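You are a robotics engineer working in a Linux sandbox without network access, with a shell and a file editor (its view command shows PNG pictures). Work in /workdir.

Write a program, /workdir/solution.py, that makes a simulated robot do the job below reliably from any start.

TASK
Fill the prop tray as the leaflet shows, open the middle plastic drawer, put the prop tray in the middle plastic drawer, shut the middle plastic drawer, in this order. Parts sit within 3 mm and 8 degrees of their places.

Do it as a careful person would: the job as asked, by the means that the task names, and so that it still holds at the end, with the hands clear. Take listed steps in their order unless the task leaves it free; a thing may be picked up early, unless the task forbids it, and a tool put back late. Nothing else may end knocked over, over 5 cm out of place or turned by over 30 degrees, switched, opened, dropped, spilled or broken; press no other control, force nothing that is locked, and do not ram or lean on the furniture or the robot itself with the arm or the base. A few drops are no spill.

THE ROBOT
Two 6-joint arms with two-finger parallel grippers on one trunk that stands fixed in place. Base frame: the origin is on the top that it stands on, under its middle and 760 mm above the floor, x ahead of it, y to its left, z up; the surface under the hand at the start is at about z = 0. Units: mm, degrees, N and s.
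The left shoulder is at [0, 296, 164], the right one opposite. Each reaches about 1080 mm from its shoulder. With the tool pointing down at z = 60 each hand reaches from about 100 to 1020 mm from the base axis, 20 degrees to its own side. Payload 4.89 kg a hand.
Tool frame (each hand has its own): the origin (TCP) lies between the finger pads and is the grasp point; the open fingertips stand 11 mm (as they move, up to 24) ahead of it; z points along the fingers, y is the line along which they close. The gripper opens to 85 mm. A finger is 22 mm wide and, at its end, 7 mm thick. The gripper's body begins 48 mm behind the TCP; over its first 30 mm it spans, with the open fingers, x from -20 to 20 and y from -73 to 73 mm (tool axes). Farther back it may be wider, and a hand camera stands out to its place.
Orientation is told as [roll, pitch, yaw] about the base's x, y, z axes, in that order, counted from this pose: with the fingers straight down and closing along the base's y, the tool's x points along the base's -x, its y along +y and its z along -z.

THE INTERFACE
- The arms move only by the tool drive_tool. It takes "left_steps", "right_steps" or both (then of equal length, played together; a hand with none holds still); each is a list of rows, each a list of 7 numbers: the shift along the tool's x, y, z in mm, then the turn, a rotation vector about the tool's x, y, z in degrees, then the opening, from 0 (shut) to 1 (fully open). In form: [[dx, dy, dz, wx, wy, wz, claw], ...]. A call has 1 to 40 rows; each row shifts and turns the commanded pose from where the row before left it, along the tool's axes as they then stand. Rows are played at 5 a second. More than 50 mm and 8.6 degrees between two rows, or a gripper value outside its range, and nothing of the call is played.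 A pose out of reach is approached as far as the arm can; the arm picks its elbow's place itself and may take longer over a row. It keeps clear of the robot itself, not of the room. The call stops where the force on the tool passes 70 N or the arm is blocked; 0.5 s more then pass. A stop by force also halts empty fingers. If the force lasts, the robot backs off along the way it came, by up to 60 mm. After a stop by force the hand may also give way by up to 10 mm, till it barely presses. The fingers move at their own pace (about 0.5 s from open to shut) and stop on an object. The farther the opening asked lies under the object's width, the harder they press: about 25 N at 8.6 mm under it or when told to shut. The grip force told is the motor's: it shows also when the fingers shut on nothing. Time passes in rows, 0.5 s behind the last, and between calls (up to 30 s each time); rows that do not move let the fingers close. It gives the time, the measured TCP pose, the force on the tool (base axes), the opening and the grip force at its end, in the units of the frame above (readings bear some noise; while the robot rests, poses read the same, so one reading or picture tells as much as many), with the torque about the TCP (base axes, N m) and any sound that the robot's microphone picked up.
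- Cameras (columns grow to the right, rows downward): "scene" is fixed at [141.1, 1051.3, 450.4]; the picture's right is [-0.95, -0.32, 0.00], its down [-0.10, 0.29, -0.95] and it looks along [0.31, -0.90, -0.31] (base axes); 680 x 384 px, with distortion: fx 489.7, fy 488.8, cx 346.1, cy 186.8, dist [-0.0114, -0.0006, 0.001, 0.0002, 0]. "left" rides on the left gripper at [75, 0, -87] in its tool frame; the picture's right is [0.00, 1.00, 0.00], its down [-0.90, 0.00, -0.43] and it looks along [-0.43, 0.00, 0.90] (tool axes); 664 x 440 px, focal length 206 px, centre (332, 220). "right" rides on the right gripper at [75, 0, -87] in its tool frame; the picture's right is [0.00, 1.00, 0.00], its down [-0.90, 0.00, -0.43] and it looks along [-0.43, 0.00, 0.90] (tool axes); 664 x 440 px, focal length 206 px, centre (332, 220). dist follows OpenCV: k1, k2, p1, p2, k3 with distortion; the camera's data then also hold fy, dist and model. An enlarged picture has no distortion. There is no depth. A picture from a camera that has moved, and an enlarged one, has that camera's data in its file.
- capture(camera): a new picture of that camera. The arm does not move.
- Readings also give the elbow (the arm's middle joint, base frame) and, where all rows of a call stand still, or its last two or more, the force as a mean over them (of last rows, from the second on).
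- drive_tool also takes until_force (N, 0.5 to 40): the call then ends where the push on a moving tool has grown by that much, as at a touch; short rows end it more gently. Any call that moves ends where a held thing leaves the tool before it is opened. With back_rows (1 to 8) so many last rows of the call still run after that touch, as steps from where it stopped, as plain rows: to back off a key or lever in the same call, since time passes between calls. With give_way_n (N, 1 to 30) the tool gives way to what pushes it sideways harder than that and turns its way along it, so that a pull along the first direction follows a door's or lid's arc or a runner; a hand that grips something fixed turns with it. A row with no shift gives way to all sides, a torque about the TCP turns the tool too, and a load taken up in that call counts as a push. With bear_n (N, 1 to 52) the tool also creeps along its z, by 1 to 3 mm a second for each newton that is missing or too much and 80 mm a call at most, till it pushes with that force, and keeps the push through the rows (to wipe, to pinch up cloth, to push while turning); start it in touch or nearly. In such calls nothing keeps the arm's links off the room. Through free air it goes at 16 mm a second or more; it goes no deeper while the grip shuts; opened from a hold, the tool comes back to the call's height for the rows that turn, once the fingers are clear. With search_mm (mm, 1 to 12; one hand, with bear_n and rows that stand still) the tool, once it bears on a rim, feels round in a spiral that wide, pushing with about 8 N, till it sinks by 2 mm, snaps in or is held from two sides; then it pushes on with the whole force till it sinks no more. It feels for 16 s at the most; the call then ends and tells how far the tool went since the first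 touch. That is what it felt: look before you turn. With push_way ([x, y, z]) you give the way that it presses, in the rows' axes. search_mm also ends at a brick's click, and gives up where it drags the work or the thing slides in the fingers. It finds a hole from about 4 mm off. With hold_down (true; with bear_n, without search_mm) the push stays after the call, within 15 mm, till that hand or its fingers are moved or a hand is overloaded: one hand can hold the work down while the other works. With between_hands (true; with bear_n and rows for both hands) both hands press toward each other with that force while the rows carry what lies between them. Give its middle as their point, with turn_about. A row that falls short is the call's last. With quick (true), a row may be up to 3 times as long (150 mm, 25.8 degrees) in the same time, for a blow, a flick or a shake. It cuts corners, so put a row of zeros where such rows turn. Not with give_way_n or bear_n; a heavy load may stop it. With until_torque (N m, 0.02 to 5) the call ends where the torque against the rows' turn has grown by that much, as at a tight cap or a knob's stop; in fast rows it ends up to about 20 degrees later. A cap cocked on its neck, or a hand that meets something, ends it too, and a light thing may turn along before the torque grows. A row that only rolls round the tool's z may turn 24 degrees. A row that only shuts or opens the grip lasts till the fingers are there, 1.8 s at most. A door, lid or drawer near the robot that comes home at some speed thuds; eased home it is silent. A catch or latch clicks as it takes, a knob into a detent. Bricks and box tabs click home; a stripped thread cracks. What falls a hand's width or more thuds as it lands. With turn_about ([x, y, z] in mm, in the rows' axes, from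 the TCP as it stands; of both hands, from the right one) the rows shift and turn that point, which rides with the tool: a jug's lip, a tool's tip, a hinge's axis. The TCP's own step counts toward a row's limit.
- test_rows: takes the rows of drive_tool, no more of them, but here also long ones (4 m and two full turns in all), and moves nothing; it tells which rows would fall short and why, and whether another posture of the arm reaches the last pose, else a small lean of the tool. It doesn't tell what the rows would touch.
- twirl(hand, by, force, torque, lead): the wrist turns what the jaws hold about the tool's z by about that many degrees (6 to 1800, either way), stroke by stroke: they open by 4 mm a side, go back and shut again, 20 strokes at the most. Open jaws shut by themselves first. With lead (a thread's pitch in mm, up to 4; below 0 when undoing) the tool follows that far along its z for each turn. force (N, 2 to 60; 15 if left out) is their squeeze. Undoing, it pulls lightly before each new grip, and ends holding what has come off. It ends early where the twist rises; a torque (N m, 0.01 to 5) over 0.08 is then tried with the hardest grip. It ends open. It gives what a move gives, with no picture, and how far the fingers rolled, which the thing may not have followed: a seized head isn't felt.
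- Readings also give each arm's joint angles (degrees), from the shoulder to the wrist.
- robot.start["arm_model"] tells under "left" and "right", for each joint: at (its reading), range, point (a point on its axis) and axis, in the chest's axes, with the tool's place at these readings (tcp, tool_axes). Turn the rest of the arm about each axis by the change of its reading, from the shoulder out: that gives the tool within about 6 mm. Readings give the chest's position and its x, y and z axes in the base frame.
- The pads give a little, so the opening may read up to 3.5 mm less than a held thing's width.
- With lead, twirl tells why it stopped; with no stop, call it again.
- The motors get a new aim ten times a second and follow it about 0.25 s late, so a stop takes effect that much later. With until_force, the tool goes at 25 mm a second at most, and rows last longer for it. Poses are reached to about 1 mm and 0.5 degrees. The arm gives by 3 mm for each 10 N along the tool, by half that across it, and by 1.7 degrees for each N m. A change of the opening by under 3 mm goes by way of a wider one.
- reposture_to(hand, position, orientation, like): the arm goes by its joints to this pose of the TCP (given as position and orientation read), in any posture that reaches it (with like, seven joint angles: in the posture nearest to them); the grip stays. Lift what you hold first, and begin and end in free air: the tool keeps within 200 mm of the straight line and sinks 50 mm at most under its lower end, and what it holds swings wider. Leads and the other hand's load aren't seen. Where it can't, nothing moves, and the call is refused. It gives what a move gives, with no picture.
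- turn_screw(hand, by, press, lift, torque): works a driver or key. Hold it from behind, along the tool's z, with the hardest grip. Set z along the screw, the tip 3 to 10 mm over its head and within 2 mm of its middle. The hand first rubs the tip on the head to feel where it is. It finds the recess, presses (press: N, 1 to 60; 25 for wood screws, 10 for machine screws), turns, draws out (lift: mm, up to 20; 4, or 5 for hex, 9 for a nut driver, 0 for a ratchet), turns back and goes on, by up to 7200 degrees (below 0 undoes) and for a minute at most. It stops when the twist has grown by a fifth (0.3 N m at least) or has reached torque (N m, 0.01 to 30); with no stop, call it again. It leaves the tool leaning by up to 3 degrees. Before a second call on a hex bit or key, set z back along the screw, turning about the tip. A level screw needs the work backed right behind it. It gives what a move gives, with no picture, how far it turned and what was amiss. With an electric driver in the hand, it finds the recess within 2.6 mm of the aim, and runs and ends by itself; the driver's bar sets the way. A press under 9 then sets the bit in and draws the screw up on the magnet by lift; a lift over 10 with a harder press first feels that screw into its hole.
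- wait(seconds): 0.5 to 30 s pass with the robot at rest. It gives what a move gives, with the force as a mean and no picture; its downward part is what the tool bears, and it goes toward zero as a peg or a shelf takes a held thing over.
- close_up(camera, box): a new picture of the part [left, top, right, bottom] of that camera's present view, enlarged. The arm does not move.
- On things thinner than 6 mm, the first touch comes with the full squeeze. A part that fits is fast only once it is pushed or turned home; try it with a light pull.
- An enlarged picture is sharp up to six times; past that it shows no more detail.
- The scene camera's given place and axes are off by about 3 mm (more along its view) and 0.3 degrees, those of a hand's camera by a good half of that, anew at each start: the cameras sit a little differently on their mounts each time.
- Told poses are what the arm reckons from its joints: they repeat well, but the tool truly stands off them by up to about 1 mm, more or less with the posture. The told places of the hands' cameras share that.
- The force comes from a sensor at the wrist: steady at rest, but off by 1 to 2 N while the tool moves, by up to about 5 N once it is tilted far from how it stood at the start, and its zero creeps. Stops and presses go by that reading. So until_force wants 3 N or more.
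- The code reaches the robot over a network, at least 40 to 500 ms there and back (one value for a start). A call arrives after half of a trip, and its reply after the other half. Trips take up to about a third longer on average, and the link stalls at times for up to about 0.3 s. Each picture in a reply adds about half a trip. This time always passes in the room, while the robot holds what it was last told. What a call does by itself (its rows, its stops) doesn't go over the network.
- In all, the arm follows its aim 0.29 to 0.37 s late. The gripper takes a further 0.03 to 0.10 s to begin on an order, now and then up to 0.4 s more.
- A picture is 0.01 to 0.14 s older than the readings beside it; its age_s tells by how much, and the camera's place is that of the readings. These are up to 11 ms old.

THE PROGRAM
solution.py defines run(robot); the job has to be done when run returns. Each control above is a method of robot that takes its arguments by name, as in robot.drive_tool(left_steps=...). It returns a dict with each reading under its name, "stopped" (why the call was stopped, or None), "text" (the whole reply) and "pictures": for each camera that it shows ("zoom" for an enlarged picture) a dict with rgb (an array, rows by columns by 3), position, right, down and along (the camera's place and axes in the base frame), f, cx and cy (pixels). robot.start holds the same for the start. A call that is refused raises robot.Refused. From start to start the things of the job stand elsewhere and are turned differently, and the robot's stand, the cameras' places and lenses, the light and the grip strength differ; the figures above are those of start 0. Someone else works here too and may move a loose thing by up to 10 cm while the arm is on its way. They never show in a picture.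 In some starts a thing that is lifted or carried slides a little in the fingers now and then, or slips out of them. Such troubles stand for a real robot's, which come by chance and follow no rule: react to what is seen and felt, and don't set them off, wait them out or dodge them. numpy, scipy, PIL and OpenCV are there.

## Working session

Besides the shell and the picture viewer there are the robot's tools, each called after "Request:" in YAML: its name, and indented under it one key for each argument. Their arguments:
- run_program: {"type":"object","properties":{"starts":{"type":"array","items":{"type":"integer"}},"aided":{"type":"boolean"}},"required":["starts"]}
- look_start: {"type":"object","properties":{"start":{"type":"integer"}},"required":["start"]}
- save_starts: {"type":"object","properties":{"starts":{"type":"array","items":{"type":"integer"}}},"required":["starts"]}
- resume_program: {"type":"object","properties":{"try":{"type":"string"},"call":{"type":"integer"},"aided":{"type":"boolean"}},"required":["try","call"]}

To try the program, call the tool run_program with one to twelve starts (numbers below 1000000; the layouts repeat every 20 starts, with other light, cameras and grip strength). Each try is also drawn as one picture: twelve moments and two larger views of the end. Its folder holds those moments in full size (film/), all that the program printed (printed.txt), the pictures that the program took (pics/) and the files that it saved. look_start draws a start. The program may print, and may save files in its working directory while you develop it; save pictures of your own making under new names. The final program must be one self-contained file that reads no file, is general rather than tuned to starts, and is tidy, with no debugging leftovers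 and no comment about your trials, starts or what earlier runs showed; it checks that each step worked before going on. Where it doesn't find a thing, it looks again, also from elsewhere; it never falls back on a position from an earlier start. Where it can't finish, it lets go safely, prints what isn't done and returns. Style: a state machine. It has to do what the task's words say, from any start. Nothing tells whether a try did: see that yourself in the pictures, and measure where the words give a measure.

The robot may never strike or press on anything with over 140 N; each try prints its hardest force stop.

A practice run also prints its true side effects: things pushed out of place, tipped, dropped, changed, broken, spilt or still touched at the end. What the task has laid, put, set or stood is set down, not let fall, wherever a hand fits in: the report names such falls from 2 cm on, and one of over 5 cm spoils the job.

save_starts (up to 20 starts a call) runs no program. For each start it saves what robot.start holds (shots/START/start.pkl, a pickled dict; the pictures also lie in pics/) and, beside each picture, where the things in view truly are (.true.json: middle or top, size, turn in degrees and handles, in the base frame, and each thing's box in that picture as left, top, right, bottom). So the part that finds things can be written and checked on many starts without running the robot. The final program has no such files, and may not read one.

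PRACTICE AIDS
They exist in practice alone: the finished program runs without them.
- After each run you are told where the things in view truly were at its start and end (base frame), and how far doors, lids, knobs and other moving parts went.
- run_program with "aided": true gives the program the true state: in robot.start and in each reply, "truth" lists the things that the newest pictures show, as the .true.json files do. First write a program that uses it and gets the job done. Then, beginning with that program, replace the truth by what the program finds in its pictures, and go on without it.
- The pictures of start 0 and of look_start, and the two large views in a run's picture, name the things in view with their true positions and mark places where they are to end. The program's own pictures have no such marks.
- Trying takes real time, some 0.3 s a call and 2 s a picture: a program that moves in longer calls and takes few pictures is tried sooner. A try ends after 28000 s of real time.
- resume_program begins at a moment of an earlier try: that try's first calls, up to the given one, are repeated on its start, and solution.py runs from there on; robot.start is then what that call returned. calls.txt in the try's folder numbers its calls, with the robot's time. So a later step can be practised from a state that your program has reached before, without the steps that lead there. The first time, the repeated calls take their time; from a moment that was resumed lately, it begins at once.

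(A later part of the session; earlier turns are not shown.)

```bash
cd /workdir && ./build.sh final && awk 'length>120' solution.py; grep -n "print(" solution.py; python3 -m pyflakes solution.py 2>&1 | head; cat src/00_head.py src/10_shapes.py; sed -n 1,48p src/25_find.py; sed -n 97,215p src/25_find.py
```

```text
2118 solution.py
1256:                print(f"{state.name}: {str(trouble).split(';')[0]}")
1268:        print("Not done: " + "; ".join(undone) if undone else "The job is done.")
python3.13: No module named pyflakes
"""Fill the prop tray as the leaflet shows and put it away in the middle drawer.

Units are mm, degrees, N and s.  A pose is a 4 x 4 matrix in the robot's base frame.
"""
import functools
import itertools
from dataclasses import dataclass, replace
from enum import Enum, auto

import cv2
import numpy as np
from scipy import ndimage
from scipy.spatial import ConvexHull
from scipy.spatial.transform import Rotation

HANDS = ("left", "right")
OTHER = {"left": "right", "right": "left"}
SIDE = {"left": 1, "right": -1}
UP = np.array([0.0, 0.0, 1.0])


class Trouble(Exception):
    """A step did not work out."""


# ---------------------------------------------------------------- poses

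def shift(x=0.0, y=0.0, z=0.0):
    pose = np.eye(4)
    pose[:3, 3] = x, y, z
    return pose


def turn(x=0.0, y=0.0, z=0.0):
    """The pose of a rotation vector."""
    pose = np.eye(4)
    pose[:3, :3] = cv2.Rodrigues(np.radians([x, y, z]))[0]
    return pose


def flat(x, y, yaw, z=0.0):
    return shift(x, y, z) @ turn(z=yaw)


def inverse(pose):
    return np.linalg.inv(pose)


def apply(pose, points):
    return np.asarray(points, float) @ pose[:3, :3].T + pose[:3, 3]


def yaw_of(pose):
    return float(np.degrees(np.arctan2(pose[1, 0], pose[0, 0])))


def rotation_of(pose):
    return Rotation.from_matrix(pose[:3, :3]).as_rotvec(degrees=True)


def wrap(angle, period=360.0):
    return (angle + period / 2) % period - period / 2


def length(vector):
    return float(np.linalg.norm(vector))


def unit(vector):
    return np.asarray(vector, float) / max(length(vector), 1e-9)


def at_height(pose, z):
    return shift(z=z - pose[2, 3]) @ pose


def apart(first, second):
    return length(first[:3, 3] - second[:3, 3])


def askew(first, second):
    return length(rotation_of(inverse(first) @ second))


def lies_over(pose, points, x, y):
    """Whether points lie over a rectangle that reaches so far to each side of a pose."""
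    return (np.abs(apply(inverse(pose), points)[..., :2]) < (x, y)).all(axis=-1)


DOWN = turn(y=180)  # the tool with its fingers straight down, closing along y


# ---------------------------------------------------------------- the things of the job

def box(xs, ys, zs):
    return np.array(list(itertools.product(xs, ys, zs)), float).reshape(-1, 3)


def block(long, wide, high):
    return box((-long / 2, long / 2), (-wide / 2, wide / 2), (-high / 2, high / 2))


def lathe(*profile):
    """Points on a body turned about its x axis, from (x, radius) pairs."""
    angles = np.linspace(0, 2 * np.pi, 36, endpoint=False)
    return np.array([(x, r * np.cos(a), r * np.sin(a)) for x, r in profile for a in angles])


def lying(pitch, *hulls):
    """A tapered body as it lies: its axis rises toward the thick end."""
    return tuple(apply(shift(20) @ turn(y=-pitch) @ shift(-20), hull) for hull in hulls)


def upright(*profile):
    """Points on a body turned about its z axis, from (z, radius) pairs."""
    return lathe(*profile)[:, [1, 2, 0]]


@dataclass(frozen=True, eq=False)
class Kind:
    """A kind of thing.  Its frame sits in its middle, with x along it and z up."""
    name: str
    size: tuple
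    paint: str           # the colour class that shows it (see View.paint)
    hulls: tuple         # convex pieces that make up its outline
    period: float = 360  # it looks the same after a turn by this much about z
    grip_x: float = 0.0  # where along it the fingers take it
    grip_z: float = 0.0  # how high over its middle the fingertips end
    width: float = 0.0   # its width there
    settle: float = 0.0  # how far it settles along x when it is let go, since its thin end droops in the fingers

    @property
    def points(self):
        return np.vstack(self.hulls)

    @property
    def body(self):
        """Its points and the ground under them."""
        return np.vstack([self.points, self.points * (1, 1, 0) - self.size[2] / 2 * UP])


LONG = Kind("long divider", (123, 3, 20), "white", (block(123, 3, 20),), 180, 0, -4, 3)
SHORT = Kind("short divider", (77, 3, 20), "white", (block(77, 3, 20),), 180, 0, -4, 3)
PEPPER = Kind("pepper", (102, 45, 45), "red", lying(
    4.8, lathe((-50.5, 4), (-49.7, 9), (-48.3, 11.8), (-46.3, 13.7), (-41, 15.8), (-33, 17.2), (-17, 18.9),
               (-2, 20.3), (14, 22.5), (21.5, 23.1), (29, 22.8), (37, 21), (39.5, 18.8), (41.5, 14))),
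    360, 6, -3.5, 42.6)
EGGPLANT = Kind("eggplant", (91, 32, 31), "violet", lying(
    4.1, lathe((-38, 5), (-35, 7.5), (-28, 10.2), (-14, 12.2), (0, 13.7), (21, 15.5), (28, 15.4), (35, 14.4),
               (38.2, 13.8), (40.7, 12.1), (42.7, 9.8), (44.2, 5.8), (45.2, 1)),
    lathe((-45.3, 2.5), (-44, 3.8), (-38, 5))),
    360, 16, -2.5, 31.3, -1.8)
CARROT = Kind("carrot", (114, 40, 40), "carrot", lying(
    12.7, lathe((-59.3, 0.6), (-58.3, 2.2), (-56.8, 3.2), (-54.8, 4.1), (-28, 11), (-9, 15.6), (0, 17.7),
                (9, 19.2), (19, 20), (24, 19.1), (28, 17.8), (32, 14), (34, 10)),
    lathe((34, 6), (40, 7), (50, 10.2), (54, 9.5), (57, 5))),
    360, 16, -3, 40, -1.8)
LEMON = Kind("lemon", (70, 51, 51), "yellow", (
    lathe((-31, 7.8), (-28.5, 12), (-25.5, 15.8), (-20.5, 19.8), (-15.5, 22.5), (-10, 24.1), (-5, 25),
          (0, 25.3), (5, 25), (10, 24.1), (15.5, 22.5), (20.5, 19.8), (25.5, 15.6), (28.5, 11.7), (31, 7.8)),
    lathe((-35, 1), (-34.3, 3.8), (-33, 5.8), (-31, 7.8), (31, 7.8), (33, 5.8), (34.3, 3.8), (35, 1))),
    180, 0, -5, 51)
BAR = Kind("wooden bar", (62, 32, 15), "blue", (
    np.vstack([block(61.8, 31.8, 10), block(60.3, 30.3, 13.4), block(57, 27, 15)]),), 180, 0, 2.5, 32)
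POD = Kind("coffee pod", (46, 46, 44), "lid", (upright((22, 22.6)),), 1, 0, 0, 45)
DIVIDERS = (LONG, SHORT)
BULKY = (PEPPER, CARROT, POD, LEMON)  # they stand high enough out of their cells to be taken out again
TOPPLED = {kind: Kind(kind.name, (kind.size[0], 20, 3), "white", (block(kind.size[0], 20, 3),), 180, 0, -1, 20)
           for kind in DIVIDERS}  # dividers that lie on their side
STRIPS = (*DIVIDERS, *TOPPLED.values())
TOPPLED[BAR] = Kind(BAR.name, (62, 15, 32), "blue", (BAR.points[:, (0, 2, 1)],), 180, 0, 0, 15)
TOPPLED[POD] = Kind(POD.name, (46, 38, 40), "cup", tuple(
    apply(turn(y=83), hull) for hull in (upright((-22, 16.5), (22, 21)), POD.points)), 360, 0, 0, 41)
RIGHTING = {TOPPLED[BAR]: shift(z=1) @ turn(x=35),  # from there it tips onto its face
            TOPPLED[POD]: shift(z=-1) @ turn(y=-83)}

TRAY_FLOOR, TRAY_RIM, RACK_TOP = 4.0, 22.0, 12.0
TRAY_BODY = (box((-106, 106), (-88, 88), (0, TRAY_RIM)),)  # its frame lies in its underside
TAB_BODY = box((19, 27), (-26, 26), (TRAY_RIM, 56))        # the tray is carried by it
TRAY_WALLS = (*(box((x - 1.5, x + 1.5), (-88, 88), (0, TRAY_RIM)) for x in (-104.5, 23, 104.5)),
              *(box((x, 106), (y - 1.5, y + 1.5), (0, TRAY_RIM)) for x, y in ((-106, -86.5), (23, 28.8), (-106, 86.5))))
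RACK_BODY = (box((-69, 69), (-63.5, 63.5), (0, RACK_TOP)),)
LEAFLET_SHEET = (np.vstack([box((0,), (-212, 212), (0,)), box((153,), (-212, 212), (259,))]),)
LEAFLET_STAND = np.vstack([*LEAFLET_SHEET, box((190,), (-212, 212), (0,))])
CABINET_SHELL = np.array([  # its frame lies on the table under the handles, and x is the way that drawers shut
    (min(x + back, 329), side * max(y - inset, 0), z)
    for x, y in ((16.1, 0), (17.5, 62), (21.8, 124.5), (25.5, 133.2), (34, 137), (317, 137), (329, 124.5))
    for z, back, inset in ((28.6, -1.7, 3.2), (281.8, 0, 0), (287.7, 3.2, 3.2)) for side in (-1, 1)])
LOW_HANDLE, HANDLE, TOP_HANDLE = (np.array([
    (21 - (26 - inset) * np.cos(a), (54 - inset) * np.sin(a), top - drop)
    for a in np.radians(range(-90, 91, 10)) for inset, drop in ((0, 10), (3, 0))]) for top in (105, 186, 267))
CABINET_BODY = (CABINET_SHELL, LOW_HANDLE, HANDLE, TOP_HANDLE)
DRAWER_RIM = np.array([(x, side * y, 184) for x, y in ((17.9, 108.4), (21.3, 116.3), (29.2, 119.7), (260, 119.7))
                       for side in (-1, 1)])

FULL_GAP = 85.0


def tip_reach(gap):
    """How far the fingertips stand ahead of the TCP: they swing forward as they close."""
    return np.sqrt(57.5 ** 2 - (gap / 2 - 5.5) ** 2) - 33


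def finger_pads(gap):
    """The two pads in the tool's frame: plates with rounded tips."""
    tip, corner = tip_reach(gap), 4.7
    edge = [(10.9, tip - 37.5)] + [(10.9 - corner * (1 - np.cos(a)), tip - corner * (1 - np.sin(a)))
                                   for a in np.radians([0, 22.5, 45, 67.5, 90])]
    pad = np.array([(way * x, y, z) for x, z in edge for way in (-1, 1) for y in (gap / 2, gap / 2 + 6.5)])
    return pad, pad * (1, -1, 1)


# ---------------------------------------------------------------- finding things

def mesh(xs, ys):
    return box(xs, ys, (0,)).reshape(len(xs), len(ys), 3)


CELL = 5.0
GRID = mesh(np.arange(40, 1100, CELL), np.arange(-900, 900, CELL))  # the table top


def chart(views, paint, z, grid):
    """A map from above: where the point at height z shows the paint in every view that sees it."""
    shown, seen = np.ones(grid.shape[:2], np.float32), np.zeros(grid.shape[:2], bool)
    for view in views:
        pixels = view.project(grid + z * UP)
        visible = view.sample(view.open, pixels) > 0.99
        shown = np.where(visible, np.minimum(shown, view.sample(view.paint(paint), pixels)), shown)
        seen |= visible
    return np.where(seen, shown, np.float32(0.5))


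def frame(xs, ys, z, count=5):
    """Points round a level rectangle."""
    return np.vstack([box(np.linspace(*xs, count), ys, (z,)), box(xs, np.linspace(*ys, count)[1:-1], (z,))])


def scan(views, paint, inside, outside, yaws, grid=GRID, least=0.3):
    """Poses that put the inside points on the paint and the outside points off it, the likeliest first."""
    probes = [(point, 1 / len(inside)) for point in inside] + [(point, -1 / len(outside)) for point in outside]
    rim, cell, (rows, columns) = 90, length(grid[1, 0] - grid[0, 0]), grid.shape[:2]
    charts = {z: np.pad(chart(views, paint, z, grid), rim) for z in {point[2] for point, _ in probes}}
    found = []
    for yaw in yaws:
        score, spin = np.zeros((rows, columns), np.float32), turn(z=yaw)
        for point, weight in probes:
            i, j = np.round(apply(spin, point)[:2] / cell).astype(int) + rim
            score += weight * charts[point[2]][i:i + rows, j:j + columns]
        best = np.unravel_index(score.argmax(), score.shape)
        found.append((score[best], flat(*grid[best][:2], yaw)))
    return [pose for score, pose in sorted(found, key=lambda item: -item[0]) if score > least]


def best_fit(views, hulls, paint, starts, least, **options):
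    """The pose that fits best from any of the starts, or None if its support is under `least`."""
    fits = [fit_outline(views, hulls, paint, start, **options) for start in starts]
    fits = [fit for fit in fits if fit.support >= least and fit.seen > 0.12]
    return max(fits, key=lambda fit: fit.support).pose if fits else None

        whole = [view for view in views if view.sample(view.open, view.project(apply(tray, TRAY_BODY[0]))).min() > 0.99]
        return max(both, key=lambda pose: spine_contrast(whole or views, pose))
    return max(both, key=lambda pose: pose[:3, 0] @ known[:3, 0])


def top_face(kind):
    return (kind.points[kind.points[:, 2] > 0],)


def fit_part(views, kind, start, slack=ON_TABLE, reach=8.0, hidden=()):
    """Fit a divider's bright top face, or a toy's outline; its shadowed foot counts only if little else shows."""
    if kind in STRIPS:
        return fit_outline(views, top_face(kind), "blueness", start, slack, reach, hidden, 0.6)
    if kind is POD:
        fits = [fit_outline(views, kind.hulls, paint, start, (*slack[:5], 0), reach, hidden, 1.2)
                for paint in ("lid", "blueness")]
        return max(fits, key=lambda fit: fit.support)
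    fit = fit_outline(views, kind.hulls, kind.paint, start, slack, reach, hidden, 1.2, 4 - kind.size[2] / 2)
    return fit if fit.seen > 0.1 else fit_outline(views, kind.hulls, kind.paint, start, slack, reach, hidden, 2)


def is_cocked(view, kind, level, hidden):
    """Whether a toy's outline is better explained with one end raised than by a level fit."""
    fit = max((fit_part([view], kind, level.pose @ turn(y=pitch), (30, 30, 0, 0, 30, 30), hidden=hidden)
               for pitch in (0, -20, 20)), key=lambda fit: fit.support)
    return abs(fit.pose[2, 0]) > 0.16 and fit.support > level.support + 0.02


def overlap(view, kind, pose, patch, hidden):
    """How well a pose explains a patch of paint, from 0 to 1; the blurred edge does not count."""
    cover = view.cover(kind.hulls, pose) & view.open & ~hidden
    core, halo = ndimage.binary_erosion(cover, iterations=2), ndimage.binary_dilation(cover)
    return (core & patch).sum() / max(core.sum(), 1) * (halo & patch).sum() / patch.sum()


def find_toys(views, kind, screens):
    """The poses of the toys of a kind that lie on the table; `screens` are hulls that hide or mimic them."""
    found, height = [], kind.size[2] / 2
    for view in views:
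        hidden = view.cover(screens, grow=1)
        paint = ndimage.binary_fill_holes(ndimage.binary_closing(view.paint(kind.paint))) & view.open & ~hidden
        _, labels, stats, _ = cv2.connectedComponentsWithStats(paint.astype(np.uint8))
        for label in np.flatnonzero(stats[1:, cv2.CC_STAT_AREA] >= 20) + 1:
            patch = labels == label
            spots = view.lift(np.argwhere(patch)[:, ::-1], height + kind.points[:, 2].mean())[:, :2]
            middle, area = spots.mean(axis=0), cv2.contourArea(cv2.convexHull(spots.astype(np.float32)))
            if not 0.25 < area / (kind.size[0] * kind.size[1]) < 2.5 or length(middle) > 1100:
                continue
            axis = np.linalg.eigh(np.cov(spots.T))[1][:, 1]
            for extra in {360: (0, 180), 180: (0, 60, 120), 1: (0,)}[kind.period]:
                start = flat(*middle, np.degrees(np.arctan2(axis[1], axis[0])) + extra, height)
                fit = fit_part([view], kind, start, reach=14, hidden=screens)
                merit = fit.support * overlap(view, kind, fit.pose, patch, hidden)
                if merit > 0.5:
                    steepness = (view.pose[2, 3] - height) / apart(view.pose, fit.pose)
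                    found.append((merit * steepness * min(fit.seen, 0.5), fit.pose))
    poses = []
    for _, pose in sorted(found, key=lambda item: -item[0]):
        if all(apart(pose, other) > 35 for other in poses):
            poses.append(pose)
    return poses


def fit_divider(views, kind, start, slack=(3, 3, 0, 0, 0, 2), reach=4.0, hidden=()):
    """Fit a divider that stands on edge, beginning at the brightest line near the start."""
    lines = apply(start, box(np.linspace(-0.4, 0.4, 15) * kind.size[0], np.arange(-24, 25) * reach / 12, (10,)))
    profile = sum(np.median(view.sample(view.shades["blueness"], view.project(lines.reshape(15, -1, 3))), axis=0)
                  for view in views)
    ridge = -ndimage.gaussian_filter1d(profile, 15 / reach, order=2)[12:-12]
    return fit_part(views, kind, start @ shift(y=(ridge.argmax() - 12) * reach / 12), slack, reach, hidden)


def find_dividers(view, rack):
    """The kinds and poses of the dividers that stand in the rack."""
    found = []
    for y in (-45, 0, 45):
        for kind in (LONG, SHORT):
            fit = fit_divider([view], kind, rack @ shift(0, y, 22), reach=6)
            if fit.support > 0.8 and fit.seen > 0.7:
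                found.append((kind, fit.pose))
                break
    return found


def is_tray_wall(tray, pose):
    """Whether what looks like a standing divider is one of the tray's own walls."""
    top = apply(inverse(tray) @ pose, box((-20, 20), (0,), (10,)))
    return any(between(top, wall.min(axis=0), wall.max(axis=0) + 5 * UP).all() for wall in TRAY_WALLS)


def find_stray(views, kind, spot, tray, screens, others):
    """The form and pose of a part near a spot, or None.  It may lie on, behind or beside the hulls of `others`."""
    grid, found = mesh(*(np.arange(at - 170, at + 170, 1.5) for at in spot[:2])), []
    roll = 15 if kind in (*DIVIDERS, BAR) else 0  # that of a round part does not show
    for view in views:
        shown = ndimage.binary_dilation(view.paint(kind.paint), iterations=8)
        view.open &= ~view.cover(screens, grow=1) & (shown | ~view.cover(others, grow=1))
    for form, floor in itertools.product({kind, TOPPLED.get(kind, kind)}, (0, TRAY_FLOOR, RACK_TOP, TRAY_RIM, 32)):
        face = top_face(form)[0] if form in STRIPS else form.points
        middle, (x, y, _) = floor + form.size[2] / 2, np.array(form.size) / 2
        z = middle + face[:, 2].mean()
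        inside = box(np.linspace(3 - x, x - 3, 12), {-y // 2 + 1, 0, y // 2}, (z,))
        outside = frame((-x - 4, x + 4), (-y - 4, y + 4), z, 6)
        poses = scan(views, form.paint, inside, outside, range(0, min(form.period, 180), 2), grid, 0.1)
        starts = poses[:2]
        for pose in poses:
            if all(abs(wrap(askew(pose, start), 180)) > 25 for start in starts):
                starts.append(pose)
        for pose, extra in itertools.product(starts, range(0, form.period, 180)):
            level = fit_part(views, form, pose @ flat(0, 0, extra, middle), reach=min(2 * y, 10))
            free = fit_part(views, form, level.pose, (30, 30, 10, roll, 10, 30), min(2 * y, 8))
            found += [(fit.support * min(1, fit.seen + 0.5) + bonus, form, fit.pose)
                      for fit, bonus in ((level, 0.06), (free, 0))
                      if not (form in DIVIDERS and is_tray_wall(tray, fit.pose))]
    merit, form, pose = max(found, key=lambda item: item[0], default=(0, None, None))
    print("   stray", [(round(m, 2), f.size[2], *np.round(p[:3, 3], 1)) for m, f, p in sorted(found, key=lambda item: -item[0])[:1]])
    return (form, shift(z=max(0, form.size[2] / 2 - pose[2, 3])) @ pose) if merit > 0.6 else None
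```

```bash
cd /workdir && cp solution.py dev/final_071.py && cp -r src dev/src_071
```

```text
(no output)
```

Request:
run_program:
  starts: [5000,5001,5002,5003,5004,5005,5006,5007,5008,5009]

```text
start 5000: the program ran to its end; ended at 616 s after 274 calls; force stops 0; side effects: none; picture: runs/071_start5000/film.png
truly, at the start (base frame, mm): prop tray middle [292.0, 22.0, 28.0], turned 170.0 degrees; long divider middle [484.0, 82.0, 22.0], turned -101.0 degrees; long divider middle [528.0, 73.0, 22.0], turned -101.0 degrees; short divider middle [573.0, 64.0, 22.0], turned -101.0 degrees; toy carrot middle [343.0, -284.0, 20.0], turned -3.0 degrees; toy eggplant middle [344.0, -191.0, 16.0], turned 114.0 degrees; toy pepper middle [609.0, -140.0, 22.0], turned -140.0 degrees; toy lemon middle [268.0, -372.0, 25.0], turned -7.0 degrees; flat wooden bar middle [591.0, -305.0, 8.0], turned -85.0 degrees; coffee pod middle [404.0, -492.0, 22.0], turned 163.0 degrees; toy carrot middle [283.0, 416.0, 20.0], turned -27.0 degrees; toy eggplant middle [247.0, 270.0, 16.0], turned 145.0 degrees; toy lemon middle [358.0, 247.0, 25.0], turned 162.0 degrees; coffee pod middle [423.0, 375.0, 22.0], turned -47.0 degrees; middle plastic drawer middle [729.0, -578.0, 136.0], slid to 0.0 (shut 0.0, open 210.0); middle plastic drawer inside top [708.0, -535.0, 122.0], turned -154.0 degrees
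truly, at the end (base frame, mm): prop tray middle [709.0, -535.0, 150.0], turned -154.0 degrees; long divider middle [733.0, -491.0, 136.0], turned 26.0 degrees; long divider middle [758.0, -542.0, 136.0], turned 26.0 degrees; short divider middle [638.0, -537.0, 136.0], turned 26.0 degrees; toy carrot middle [721.0, -465.0, 146.0], turned -155.0 degrees; toy eggplant middle [747.0, -516.0, 142.0], turned -155.0 degrees; toy pepper middle [770.0, -569.0, 149.0], turned -152.0 degrees; toy lemon middle [268.0, -372.0, 25.0], turned -7.0 degrees; flat wooden bar middle [651.0, -563.0, 134.0], turned 26.0 degrees; coffee pod middle [404.0, -492.0, 22.0], turned 163.0 degrees; toy carrot middle [283.0, 416.0, 20.0], turned -27.0 degrees; toy eggplant middle [247.0, 270.0, 16.0], turned 145.0 degrees; toy lemon middle [626.0, -512.0, 152.0], turned -154.0 degrees; coffee pod middle [677.0, -614.0, 149.0], turned -60.0 degrees; middle plastic drawer middle [730.0, -580.0, 136.0], slid to -0.0 (shut 0.0, open 210.0); middle plastic drawer inside top [709.0, -537.0, 122.0], turned -154.0 degrees
truly, parts that move: middle plastic drawer slides from 0 (shut) to 210 (open) mm: 0 at the start, 0 to 205.1 on the way, -0 at the end; top plastic drawer slides from 0 (shut) to 210 (open) mm: 0 at the start, 0 to 0.2 on the way, 0.2 at the end
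The job is done.

start 5001: the program ran to its end; ended at 787 s after 357 calls; force stops 0; side effects: none; picture: runs/071_start5001/film.png
truly, at the start (base frame, mm): prop tray middle [268.0, -95.0, 28.0], turned -82.0 degrees; long divider middle [429.0, -43.0, 22.0], turned -89.0 degrees; long divider middle [474.0, -43.0, 22.0], turned -89.0 degrees; short divider middle [519.0, -42.0, 22.0], turned -89.0 degrees; toy carrot middle [269.0, -419.0, 20.0], turned -13.0 degrees; toy eggplant middle [317.0, -262.0, 16.0], turned 171.0 degrees; toy pepper middle [569.0, -396.0, 22.0], turned -123.0 degrees; toy lemon middle [253.0, -513.0, 25.0], turned 116.0 degrees; flat wooden bar middle [545.0, -282.0, 8.0], turned -92.0 degrees; coffee pod middle [473.0, -625.0, 22.0], turned 22.0 degrees; toy carrot middle [400.0, 117.0, 20.0], turned -159.0 degrees; toy eggplant middle [397.0, 241.0, 16.0], turned -52.0 degrees; toy lemon middle [293.0, 241.0, 25.0], turned 95.0 degrees; coffee pod middle [283.0, 83.0, 22.0], turned -30.0 degrees; middle plastic drawer middle [732.0, -601.0, 136.0], slid to 0.0 (shut 0.0, open 210.0); middle plastic drawer inside top [694.0, -573.0, 122.0], turned -126.0 degrees
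truly, at the end (base frame, mm): prop tray middle [693.0, -572.0, 150.0], turned -126.0 degrees; long divider middle [693.0, -522.0, 136.0], turned 54.0 degrees; long divider middle [740.0, -556.0, 136.0], turned -126.0 degrees; short divider middle [632.0, -608.0, 136.0], turned -126.0 degrees; toy carrot middle [269.0, -419.0, 20.0], turned -13.0 degrees; toy eggplant middle [317.0, -262.0, 16.0], turned 171.0 degrees; toy pepper middle [764.0, -574.0, 149.0], turned -126.0 degrees; toy lemon middle [253.0, -513.0, 25.0], turned 116.0 degrees; flat wooden bar middle [656.0, -624.0, 134.0], turned -126.0 degrees; coffee pod middle [473.0, -625.0, 22.0], turned 22.0 degrees; toy carrot middle [671.0, -505.0, 146.0], turned -126.0 degrees; toy eggplant middle [717.0, -539.0, 142.0], turned -126.0 degrees; toy lemon middle [609.0, -590.0, 152.0], turned 55.0 degrees; coffee pod middle [702.0, -657.0, 149.0], turned -31.0 degrees; middle plastic drawer middle [733.0, -602.0, 136.0], slid to -0.0 (shut 0.0, open 210.0); marker cap middle [403.0, -413.0, 10.0], turned -124.0 degrees
truly, parts that move: middle plastic drawer slides from 0 (shut) to 210 (open) mm: 0 at the start, 0 to 205 on the way, -0 at the end
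PLACE: stopped in row 8 (right hand): the held thing left the tool
PLACE: stopped in row 9 (left hand): the held thing left the tool
PLACE: stopped in row 9 (left hand): the held thing left the tool
The job is done.

start 5002: the program ran to its end; ended at 645 s after 305 calls; force stops 0; side effects: none; picture: runs/071_start5002/film.png
truly, at the start (base frame, mm): prop tray middle [187.0, 19.0, 28.0], turned -80.0 degrees; long divider middle [368.0, 54.0, 22.0], turned -75.0 degrees; long divider middle [412.0, 65.0, 22.0], turned -75.0 degrees; short divider middle [455.0, 77.0, 22.0], turned -75.0 degrees; toy carrot middle [256.0, -271.0, 20.0], turned -48.0 degrees; toy eggplant middle [210.0, -177.0, 16.0], turned -4.0 degrees; toy pepper middle [532.0, -287.0, 22.0], turned -82.0 degrees; toy lemon middle [346.0, -481.0, 25.0], turned -105.0 degrees; flat wooden bar middle [563.0, 71.0, 8.0], turned -108.0 degrees; coffee pod middle [252.0, -418.0, 22.0], turned 70.0 degrees; toy carrot middle [294.0, 235.0, 20.0], turned -105.0 degrees; toy eggplant middle [160.0, 238.0, 16.0], turned -45.0 degrees; toy lemon middle [240.0, 417.0, 25.0], turned 20.0 degrees; coffee pod middle [405.0, 297.0, 22.0], turned -125.0 degrees; middle plastic drawer middle [674.0, -430.0, 136.0], slid to 0.0 (shut 0.0, open 210.0); middle plastic drawer inside top [639.0, -398.0, 122.0], turned -131.0 degrees
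truly, at the end (base frame, mm): prop tray middle [639.0, -398.0, 150.0], turned -131.0 degrees; long divider middle [644.0, -349.0, 136.0], turned -131.0 degrees; toy carrot middle [256.0, -271.0, 20.0], turned -48.0 degrees; toy eggplant middle [666.0, -368.0, 142.0], turned -133.0 degrees; toy pepper middle [708.0, -406.0, 149.0], turned -131.0 degrees; toy lemon middle [553.0, -409.0, 152.0], turned 48.0 degrees; flat wooden bar middle [597.0, -447.0, 134.0], turned -131.0 degrees; coffee pod middle [252.0, -418.0, 22.0], turned 70.0 degrees; toy carrot middle [623.0, -329.0, 146.0], turned -131.0 degrees; toy eggplant middle [160.0, 238.0, 16.0], turned -45.0 degrees; toy lemon middle [240.0, 417.0, 25.0], turned 20.0 degrees; coffee pod middle [640.0, -484.0, 149.0], turned 150.0 degrees; middle plastic drawer middle [676.0, -431.0, 136.0], slid to -0.0 (shut 0.0, open 210.0); top plastic drawer middle [676.0, -431.0, 216.0], slid to 0.1 (shut 0.0, open 210.0); small plastic cabinet middle [678.0, -433.0, 158.0], turned -132.0 degrees; prop leaflet middle [597.0, 416.0, 133.0], turned -86.0 degrees
truly, parts that move: middle plastic drawer slides from 0 (shut) to 210 (open) mm: 0 at the start, 0 to 203.6 on the way, -0 at the end; top plastic drawer slides from 0 (shut) to 210 (open) mm: 0.1 at the start, 0.1 to 0.1 on the way, 0.1 at the end
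MOVE_TRAY: the fingers did not close on the tray's tab
The job is done.

start 5003: the program ran to its end; ended at 573 s after 272 calls; force stops 0; side effects: none; picture: runs/071_start5003/film.png
truly, at the start (base frame, mm): prop tray middle [290.0, -40.0, 28.0], turned -172.0 degrees; long divider middle [476.0, 4.0, 22.0], turned -92.0 degrees; long divider middle [521.0, 3.0, 22.0], turned -92.0 degrees; short divider middle [566.0, 1.0, 22.0], turned -92.0 degrees; toy carrot middle [287.0, -344.0, 20.0], turned -53.0 degrees; toy eggplant middle [254.0, -237.0, 16.0], turned -161.0 degrees; toy pepper middle [346.0, -478.0, 22.0], turned 112.0 degrees; toy lemon middle [485.0, -510.0, 25.0], turned 107.0 degrees; flat wooden bar middle [390.0, -192.0, 8.0], turned 115.0 degrees; coffee pod middle [609.0, -222.0, 22.0], turned 42.0 degrees; toy carrot middle [443.0, 194.0, 20.0], turned 25.0 degrees; toy eggplant middle [312.0, 186.0, 16.0], turned -134.0 degrees; toy lemon middle [385.0, 394.0, 25.0], turned -149.0 degrees; coffee pod middle [436.0, 283.0, 22.0], turned 87.0 degrees; middle plastic drawer middle [765.0, -529.0, 136.0], slid to 0.0 (shut 0.0, open 210.0); middle plastic drawer inside top [725.0, -503.0, 122.0], turned -123.0 degrees
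truly, at the end (base frame, mm): prop tray middle [723.0, -503.0, 150.0], turned -123.0 degrees; long divider middle [721.0, -452.0, 136.0], turned -123.0 degrees; long divider middle [769.0, -484.0, 136.0], turned -123.0 degrees; short divider middle [664.0, -542.0, 136.0], turned -123.0 degrees; toy carrot middle [287.0, -344.0, 20.0], turned -53.0 degrees; toy eggplant middle [254.0, -237.0, 16.0], turned -161.0 degrees; toy pepper middle [794.0, -499.0, 149.0], turned -123.0 degrees; toy lemon middle [485.0, -510.0, 25.0], turned 107.0 degrees; flat wooden bar middle [688.0, -557.0, 134.0], turned -122.0 degrees; coffee pod middle [609.0, -222.0, 22.0], turned 42.0 degrees; toy carrot middle [699.0, -436.0, 146.0], turned -122.0 degrees; toy eggplant middle [746.0, -468.0, 142.0], turned -123.0 degrees; toy lemon middle [641.0, -526.0, 152.0], turned -123.0 degrees; coffee pod middle [737.0, -587.0, 149.0], turned 40.0 degrees; middle plastic drawer middle [765.0, -530.0, 136.0], slid to -0.0 (shut 0.0, open 210.0); marker cap middle [454.0, -363.0, 10.0], turned -124.0 degrees
truly, parts that move: middle plastic drawer slides from 0 (shut) to 210 (open) mm: 0 at the start, 0 to 203.7 on the way, -0 at the end; top plastic drawer slides from 0 (shut) to 210 (open) mm: 0.1 at the start, 0.1 to 0.1 on the way, 0.1 at the end
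The job is done.

start 5004: the program ran to its end; ended at 609 s after 290 calls; force stops 0; side effects: none; picture: runs/071_start5004/film.png
truly, at the start (base frame, mm): prop tray middle [251.0, -42.0, 28.0], turned 49.0 degrees; long divider middle [490.0, 76.0, 22.0], turned -89.0 degrees; long divider middle [535.0, 77.0, 22.0], turned -89.0 degrees; short divider middle [580.0, 77.0, 22.0], turned -89.0 degrees; toy carrot middle [342.0, -403.0, 20.0], turned 13.0 degrees; toy eggplant middle [354.0, -282.0, 16.0], turned -104.0 degrees; toy pepper middle [681.0, -215.0, 22.0], turned -8.0 degrees; toy lemon middle [464.0, -501.0, 25.0], turned 91.0 degrees; flat wooden bar middle [709.0, -39.0, 8.0], turned 177.0 degrees; coffee pod middle [520.0, -402.0, 22.0], turned 60.0 degrees; toy carrot middle [265.0, 459.0, 20.0], turned -73.0 degrees; toy eggplant middle [402.0, 378.0, 16.0], turned 54.0 degrees; toy lemon middle [390.0, 194.0, 25.0], turned -87.0 degrees; coffee pod middle [533.0, 248.0, 22.0], turned -126.0 degrees; middle plastic drawer middle [804.0, -499.0, 136.0], slid to 0.0 (shut 0.0, open 210.0); middle plastic drawer inside top [765.0, -472.0, 122.0], turned -124.0 degrees
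truly, at the end (base frame, mm): prop tray middle [763.0, -471.0, 150.0], turned -124.0 degrees; long divider middle [762.0, -422.0, 136.0], turned 56.0 degrees; long divider middle [810.0, -454.0, 136.0], turned 56.0 degrees; short divider middle [703.0, -508.0, 136.0], turned 56.0 degrees; toy carrot middle [738.0, -405.0, 146.0], turned -125.0 degrees; toy eggplant middle [787.0, -437.0, 142.0], turned -124.0 degrees; toy pepper middle [834.0, -470.0, 149.0], turned -124.0 degrees; toy lemon middle [464.0, -501.0, 25.0], turned 91.0 degrees; flat wooden bar middle [727.0, -524.0, 134.0], turned -125.0 degrees; coffee pod middle [520.0, -402.0, 22.0], turned 60.0 degrees; toy carrot middle [265.0, 459.0, 20.0], turned -73.0 degrees; toy eggplant middle [402.0, 378.0, 16.0], turned 54.0 degrees; toy lemon middle [680.0, -492.0, 152.0], turned 56.0 degrees; coffee pod middle [774.0, -556.0, 149.0], turned 81.0 degrees; middle plastic drawer middle [804.0, -499.0, 136.0], slid to -0.0 (shut 0.0, open 210.0); middle plastic drawer inside top [765.0, -472.0, 122.0], turned -124.0 degrees
truly, parts that move: middle plastic drawer slides from 0 (shut) to 210 (open) mm: 0 at the start, 0 to 202.9 on the way, -0 at the end
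The job is done.

start 5005: the program ran to its end; ended at 753 s after 325 calls; force stops 0; side effects: none; picture: runs/071_start5005/film.png
truly, at the start (base frame, mm): prop tray middle [277.0, -7.0, 28.0], turned -132.0 degrees; long divider middle [458.0, 51.0, 22.0], turned -86.0 degrees; long divider middle [503.0, 54.0, 22.0], turned -86.0 degrees; short divider middle [548.0, 57.0, 22.0], turned -86.0 degrees; toy carrot middle [319.0, -376.0, 20.0], turned -4.0 degrees; toy eggplant middle [253.0, -190.0, 16.0], turned -16.0 degrees; toy pepper middle [584.0, -317.0, 22.0], turned -93.0 degrees; toy lemon middle [444.0, -429.0, 25.0], turned -179.0 degrees; flat wooden bar middle [581.0, -182.0, 8.0], turned -86.0 degrees; coffee pod middle [372.0, -261.0, 22.0], turned 126.0 degrees; toy carrot middle [361.0, 299.0, 20.0], turned 104.0 degrees; toy eggplant middle [468.0, 225.0, 16.0], turned 57.0 degrees; toy lemon middle [400.0, 493.0, 25.0], turned -75.0 degrees; coffee pod middle [248.0, 382.0, 22.0], turned -36.0 degrees; middle plastic drawer middle [748.0, -438.0, 136.0], slid to 0.0 (shut 0.0, open 210.0); middle plastic drawer inside top [711.0, -408.0, 122.0], turned -129.0 degrees
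truly, at the end (base frame, mm): prop tray middle [711.0, -408.0, 150.0], turned -129.0 degrees; long divider middle [715.0, -358.0, 136.0], turned -129.0 degrees; long divider middle [759.0, -394.0, 136.0], turned -129.0 degrees; short divider middle [648.0, -439.0, 136.0], turned -129.0 degrees; toy carrot middle [319.0, -376.0, 20.0], turned -4.0 degrees; toy eggplant middle [737.0, -376.0, 142.0], turned -130.0 degrees; toy pepper middle [782.0, -412.0, 149.0], turned -130.0 degrees; toy lemon middle [627.0, -421.0, 152.0], turned -129.0 degrees; flat wooden bar middle [671.0, -457.0, 134.0], turned -129.0 degrees; coffee pod middle [715.0, -494.0, 149.0], turned 11.0 degrees; toy carrot middle [693.0, -340.0, 146.0], turned -129.0 degrees; toy eggplant middle [468.0, 225.0, 16.0], turned 57.0 degrees; toy lemon middle [400.0, 493.0, 25.0], turned -75.0 degrees; coffee pod middle [248.0, 382.0, 22.0], turned -36.0 degrees; middle plastic drawer middle [749.0, -440.0, 136.0], slid to -0.0 (shut 0.0, open 210.0); top plastic drawer middle [749.0, -440.0, 216.0], slid to 0.1 (shut 0.0, open 210.0)
truly, parts that move: middle plastic drawer slides from 0 (shut) to 210 (open) mm: 0 at the start, 0 to 203.6 on the way, -0 at the end; top plastic drawer slides from 0 (shut) to 210 (open) mm: 0.1 at the start, 0.1 to 0.1 on the way, 0.1 at the end
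The job is done.

start 5006: the program ran to its end; ended at 587 s after 278 calls; force stops 0; side effects: none; picture: runs/071_start5006/film.png
truly, at the start (base frame, mm): prop tray middle [251.0, 74.0, 28.0], turned -57.0 degrees; long divider middle [454.0, 66.0, 22.0], turned -75.0 degrees; long divider middle [498.0, 77.0, 22.0], turned -75.0 degrees; short divider middle [541.0, 89.0, 22.0], turned -75.0 degrees; toy carrot middle [248.0, -282.0, 20.0], turned 98.0 degrees; toy eggplant middle [353.0, -167.0, 16.0], turned -57.0 degrees; toy pepper middle [579.0, -305.0, 22.0], turned -106.0 degrees; toy lemon middle [375.0, -400.0, 25.0], turned 46.0 degrees; flat wooden bar middle [643.0, -147.0, 8.0], turned -76.0 degrees; coffee pod middle [575.0, -134.0, 22.0], turned -2.0 degrees; toy carrot middle [241.0, 316.0, 20.0], turned -75.0 degrees; toy eggplant middle [448.0, 324.0, 16.0], turned -94.0 degrees; toy lemon middle [329.0, 294.0, 25.0], turned -102.0 degrees; coffee pod middle [303.0, 447.0, 22.0], turned 101.0 degrees; middle plastic drawer middle [807.0, -458.0, 136.0], slid to 0.0 (shut 0.0, open 210.0); middle plastic drawer inside top [788.0, -414.0, 122.0], turned -157.0 degrees
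truly, at the end (base frame, mm): prop tray middle [787.0, -412.0, 150.0], turned -157.0 degrees; long divider middle [814.0, -370.0, 136.0], turned -157.0 degrees; long divider middle [837.0, -423.0, 136.0], turned -157.0 degrees; short divider middle [718.0, -411.0, 136.0], turned -157.0 degrees; toy carrot middle [248.0, -282.0, 20.0], turned 98.0 degrees; toy eggplant middle [353.0, -167.0, 16.0], turned -57.0 degrees; toy pepper middle [847.0, -450.0, 149.0], turned -156.0 degrees; toy lemon middle [375.0, -400.0, 25.0], turned 46.0 degrees; flat wooden bar middle [728.0, -437.0, 134.0], turned -157.0 degrees; coffee pod middle [751.0, -490.0, 149.0], turned -11.0 degrees; toy carrot middle [803.0, -344.0, 146.0], turned -157.0 degrees; toy eggplant middle [825.0, -397.0, 142.0], turned -157.0 degrees; toy lemon middle [705.0, -386.0, 152.0], turned 24.0 degrees; coffee pod middle [303.0, 447.0, 22.0], turned 101.0 degrees; middle plastic drawer middle [807.0, -458.0, 136.0], slid to -0.0 (shut 0.0, open 210.0); middle plastic drawer inside top [788.0, -414.0, 122.0], turned -157.0 degrees
truly, parts that move: middle plastic drawer slides from 0 (shut) to 210 (open) mm: 0 at the start, 0 to 203.8 on the way, -0 at the end
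The job is done.

start 5007: the program ran to its end; ended at 642 s after 313 calls; force stops 0; side effects: none; picture: runs/071_start5007/film.png
truly, at the start (base frame, mm): prop tray middle [313.0, 56.0, 28.0], turned 16.0 degrees; long divider middle [480.0, 65.0, 22.0], turned -90.0 degrees; long divider middle [525.0, 65.0, 22.0], turned -90.0 degrees; short divider middle [570.0, 65.0, 22.0], turned -90.0 degrees; toy carrot middle [330.0, -389.0, 20.0], turned -48.0 degrees; toy eggplant middle [249.0, -205.0, 16.0], turned 171.0 degrees; toy pepper middle [603.0, -158.0, 22.0], turned 144.0 degrees; toy lemon middle [321.0, -528.0, 25.0], turned 107.0 degrees; flat wooden bar middle [658.0, 125.0, 8.0], turned 45.0 degrees; coffee pod middle [497.0, -487.0, 22.0], turned 30.0 degrees; toy carrot middle [413.0, 462.0, 20.0], turned -176.0 degrees; toy eggplant middle [305.0, 203.0, 16.0], turned 1.0 degrees; toy lemon middle [297.0, 401.0, 25.0], turned -75.0 degrees; coffee pod middle [483.0, 391.0, 22.0], turned -164.0 degrees; middle plastic drawer middle [811.0, -465.0, 136.0], slid to 0.0 (shut 0.0, open 210.0); middle plastic drawer inside top [792.0, -421.0, 122.0], turned -157.0 degrees
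truly, at the end (base frame, mm): prop tray middle [791.0, -420.0, 150.0], turned -157.0 degrees; long divider middle [817.0, -377.0, 136.0], turned 23.0 degrees; long divider middle [840.0, -430.0, 136.0], turned 23.0 degrees; short divider middle [721.0, -419.0, 136.0], turned 23.0 degrees; toy carrot middle [806.0, -349.0, 146.0], turned -157.0 degrees; toy eggplant middle [249.0, -205.0, 16.0], turned 171.0 degrees; toy pepper middle [852.0, -456.0, 149.0], turned -156.0 degrees; toy lemon middle [321.0, -528.0, 25.0], turned 107.0 degrees; flat wooden bar middle [732.0, -445.0, 134.0], turned -157.0 degrees; coffee pod middle [497.0, -487.0, 22.0], turned 30.0 degrees; toy carrot middle [413.0, 462.0, 20.0], turned -176.0 degrees; toy eggplant middle [828.0, -405.0, 142.0], turned -157.0 degrees; toy lemon middle [709.0, -393.0, 152.0], turned 26.0 degrees; coffee pod middle [754.0, -498.0, 149.0], turned -118.0 degrees; middle plastic drawer middle [810.0, -466.0, 136.0], slid to -0.0 (shut 0.0, open 210.0); middle plastic drawer inside top [792.0, -422.0, 122.0], turned -157.0 degrees
truly, parts that move: middle plastic drawer slides from 0 (shut) to 210 (open) mm: 0 at the start, 0 to 202.4 on the way, -0 at the end
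PICK: the lemon is not where it was
The job is done.

start 5008: the program ran to its end; ended at 725 s after 330 calls; force stops 0; side effects: none; picture: runs/071_start5008/film.png
truly, at the start (base frame, mm): prop tray middle [300.0, 5.0, 28.0], turned -114.0 degrees; long divider middle [473.0, 50.0, 22.0], turned -91.0 degrees; long divider middle [518.0, 49.0, 22.0], turned -91.0 degrees; short divider middle [563.0, 48.0, 22.0], turned -91.0 degrees; toy carrot middle [381.0, -276.0, 20.0], turned -20.0 degrees; toy eggplant middle [259.0, -252.0, 16.0], turned 91.0 degrees; toy pepper middle [631.0, -277.0, 22.0], turned -107.0 degrees; flat wooden bar middle [587.0, -166.0, 8.0], turned -14.0 degrees; coffee pod middle [458.0, -413.0, 22.0], turned 67.0 degrees; toy carrot middle [420.0, 297.0, 20.0], turned 179.0 degrees; toy eggplant middle [390.0, 201.0, 16.0], turned -162.0 degrees; toy lemon middle [445.0, 411.0, 25.0], turned 14.0 degrees; coffee pod middle [317.0, 340.0, 22.0], turned -112.0 degrees; middle plastic drawer middle [747.0, -453.0, 136.0], slid to 0.0 (shut 0.0, open 210.0); middle plastic drawer inside top [724.0, -411.0, 122.0], turned -151.0 degrees; top plastic drawer middle [747.0, -453.0, 216.0], slid to 0.0 (shut 0.0, open 210.0)
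truly, at the end (base frame, mm): prop tray middle [724.0, -410.0, 150.0], turned -151.0 degrees; long divider middle [746.0, -365.0, 136.0], turned -151.0 degrees; long divider middle [773.0, -415.0, 136.0], turned -151.0 degrees; toy carrot middle [381.0, -276.0, 20.0], turned -20.0 degrees; toy eggplant middle [259.0, -252.0, 16.0], turned 91.0 degrees; toy pepper middle [787.0, -442.0, 149.0], turned -151.0 degrees; toy lemon middle [249.0, -355.0, 25.0], turned 139.0 degrees; flat wooden bar middle [670.0, -440.0, 134.0], turned 29.0 degrees; coffee pod middle [696.0, -492.0, 149.0], turned 53.0 degrees; toy carrot middle [732.0, -341.0, 146.0], turned -151.0 degrees; toy eggplant middle [759.0, -390.0, 142.0], turned -150.0 degrees; toy lemon middle [641.0, -392.0, 152.0], turned 29.0 degrees; coffee pod middle [317.0, 340.0, 22.0], turned -112.0 degrees; middle plastic drawer middle [747.0, -454.0, 136.0], slid to -0.0 (shut 0.0, open 210.0); middle plastic drawer inside top [724.0, -412.0, 122.0], turned -151.0 degrees; marker cap middle [453.0, -313.0, 10.0], turned -124.0 degrees
truly, parts that move: middle plastic drawer slides from 0 (shut) to 210 (open) mm: 0 at the start, 0 to 202.4 on the way, -0 at the end; top plastic drawer slides from 0 (shut) to 210 (open) mm: 0 at the start, 0 to 0.2 on the way, 0.2 at the end
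STOW: stopped in row 16 (right hand): the held thing left the tool
The job is done.

start 5009: the program ran to its end; ended at 1148 s after 618 calls; force stops 0; side effects: none; picture: runs/071_start5009/film.png
truly, at the start (base frame, mm): prop tray middle [288.0, -20.0, 28.0], turned -20.0 degrees; long divider middle [460.0, 32.0, 22.0], turned -92.0 degrees; long divider middle [505.0, 31.0, 22.0], turned -92.0 degrees; short divider middle [550.0, 30.0, 22.0], turned -92.0 degrees; toy carrot middle [368.0, -301.0, 20.0], turned -104.0 degrees; toy eggplant middle [256.0, -417.0, 16.0], turned -71.0 degrees; toy pepper middle [539.0, -465.0, 22.0], turned 90.0 degrees; toy lemon middle [405.0, -497.0, 25.0], turned -129.0 degrees; flat wooden bar middle [628.0, -182.0, 8.0], turned 42.0 degrees; coffee pod middle [678.0, -267.0, 22.0], turned 176.0 degrees; toy carrot middle [525.0, 209.0, 20.0], turned 15.0 degrees; toy eggplant middle [268.0, 212.0, 16.0], turned 86.0 degrees; toy lemon middle [489.0, 342.0, 25.0], turned -142.0 degrees; coffee pod middle [352.0, 146.0, 22.0], turned -105.0 degrees; middle plastic drawer middle [803.0, -537.0, 136.0], slid to 0.0 (shut 0.0, open 210.0); middle plastic drawer inside top [771.0, -501.0, 122.0], turned -139.0 degrees
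truly, at the end (base frame, mm): prop tray middle [288.0, -20.0, 28.0], turned -20.0 degrees; long divider middle [460.0, 32.0, 22.0], turned -92.0 degrees; long divider middle [505.0, 31.0, 22.0], turned -92.0 degrees; short divider middle [550.0, 30.0, 22.0], turned -92.0 degrees; toy carrot middle [368.0, -301.0, 20.0], turned -104.0 degrees; toy eggplant middle [256.0, -417.0, 16.0], turned -71.0 degrees; toy pepper middle [539.0, -465.0, 22.0], turned 90.0 degrees; toy lemon middle [405.0, -497.0, 25.0], turned -129.0 degrees; flat wooden bar middle [628.0, -182.0, 8.0], turned 42.0 degrees; coffee pod middle [678.0, -267.0, 22.0], turned 176.0 degrees; toy carrot middle [525.0, 209.0, 20.0], turned 15.0 degrees; toy eggplant middle [268.0, 212.0, 16.0], turned 86.0 degrees; toy lemon middle [489.0, 342.0, 25.0], turned -142.0 degrees; coffee pod middle [352.0, 146.0, 22.0], turned -105.0 degrees; middle plastic drawer middle [803.0, -537.0, 136.0], slid to 0.0 (shut 0.0, open 210.0); middle plastic drawer inside top [771.0, -501.0, 122.0], turned -139.0 degrees
truly, parts that move: middle plastic drawer slides from 0 (shut) to 210 (open) mm: 0 at the start, 0 to 0 on the way, 0 at the end
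SURVEY: the rack, the tray or the cabinet is not to be seen
SURVEY: the rack, the tray or the cabinet is not to be seen
SURVEY: the rack, the tray or the cabinet is not to be seen
SURVEY: the rack, the tray or the cabinet is not to be seen
SURVEY: the rack, the tray or the cabinet is not to be seen
SURVEY: the rack, the tray or the cabinet is not to be seen
SURVEY: the rack, the tray or the cabinet is not to be seen
SURVEY: the rack, the tray or the cabinet is not to be seen
SURVEY: the rack, the tray or the cabinet is not to be seen
SURVEY: the rack, the tray or the cabinet is not to be seen
SURVEY: the rack, the tray or the cabinet is not to be seen
SURVEY: the rack, the tray or the cabinet is not to be seen
SURVEY: the rack, the tray or the cabinet is not to be seen
SURVEY: the rack, the tray or the cabinet is not to be seen
SURVEY: the rack, the tray or the cabinet is not to be seen
SURVEY: the rack, the tray or the cabinet is not to be seen
SURVEY: the rack, the tray or the cabinet is not to be seen
SURVEY: the rack, the tray or the cabinet is not to be seen
SURVEY: the rack, the tray or the cabinet is not to be seen
SURVEY: the rack, the tray or the cabinet is not to be seen
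SURVEY: the rack, the tray or the cabinet is not to be seen
SURVEY: the rack, the tray or the cabinet is not to be seen
SURVEY: the rack, the tray or the cabinet is not to be seen
SURVEY: the rack, the tray or the cabinet is not to be seen
SURVEY: the rack, the tray or the cabinet is not to be seen
SURVEY: the rack, the tray or the cabinet is not to be seen
SURVEY: the rack, the tray or the cabinet is not to be seen
SURVEY: the rack, the tray or the cabinet is not to be seen
SURVEY: the rack, the tray or the cabinet is not to be seen
SURVEY: the rack, the tray or the cabinet is not to be seen
SURVEY: the rack, the tray or the cabinet is not to be seen
Not done: the long divider is not in its place; the long divider is not in its place; the short divider is not in its place; the eggplant is not in its place; the pepper is not in its place; the carrot is not in its place; the wooden bar is not in its place; the coffee pod is not in its place; the lemon is not in its place; the tray is not in the drawer
```

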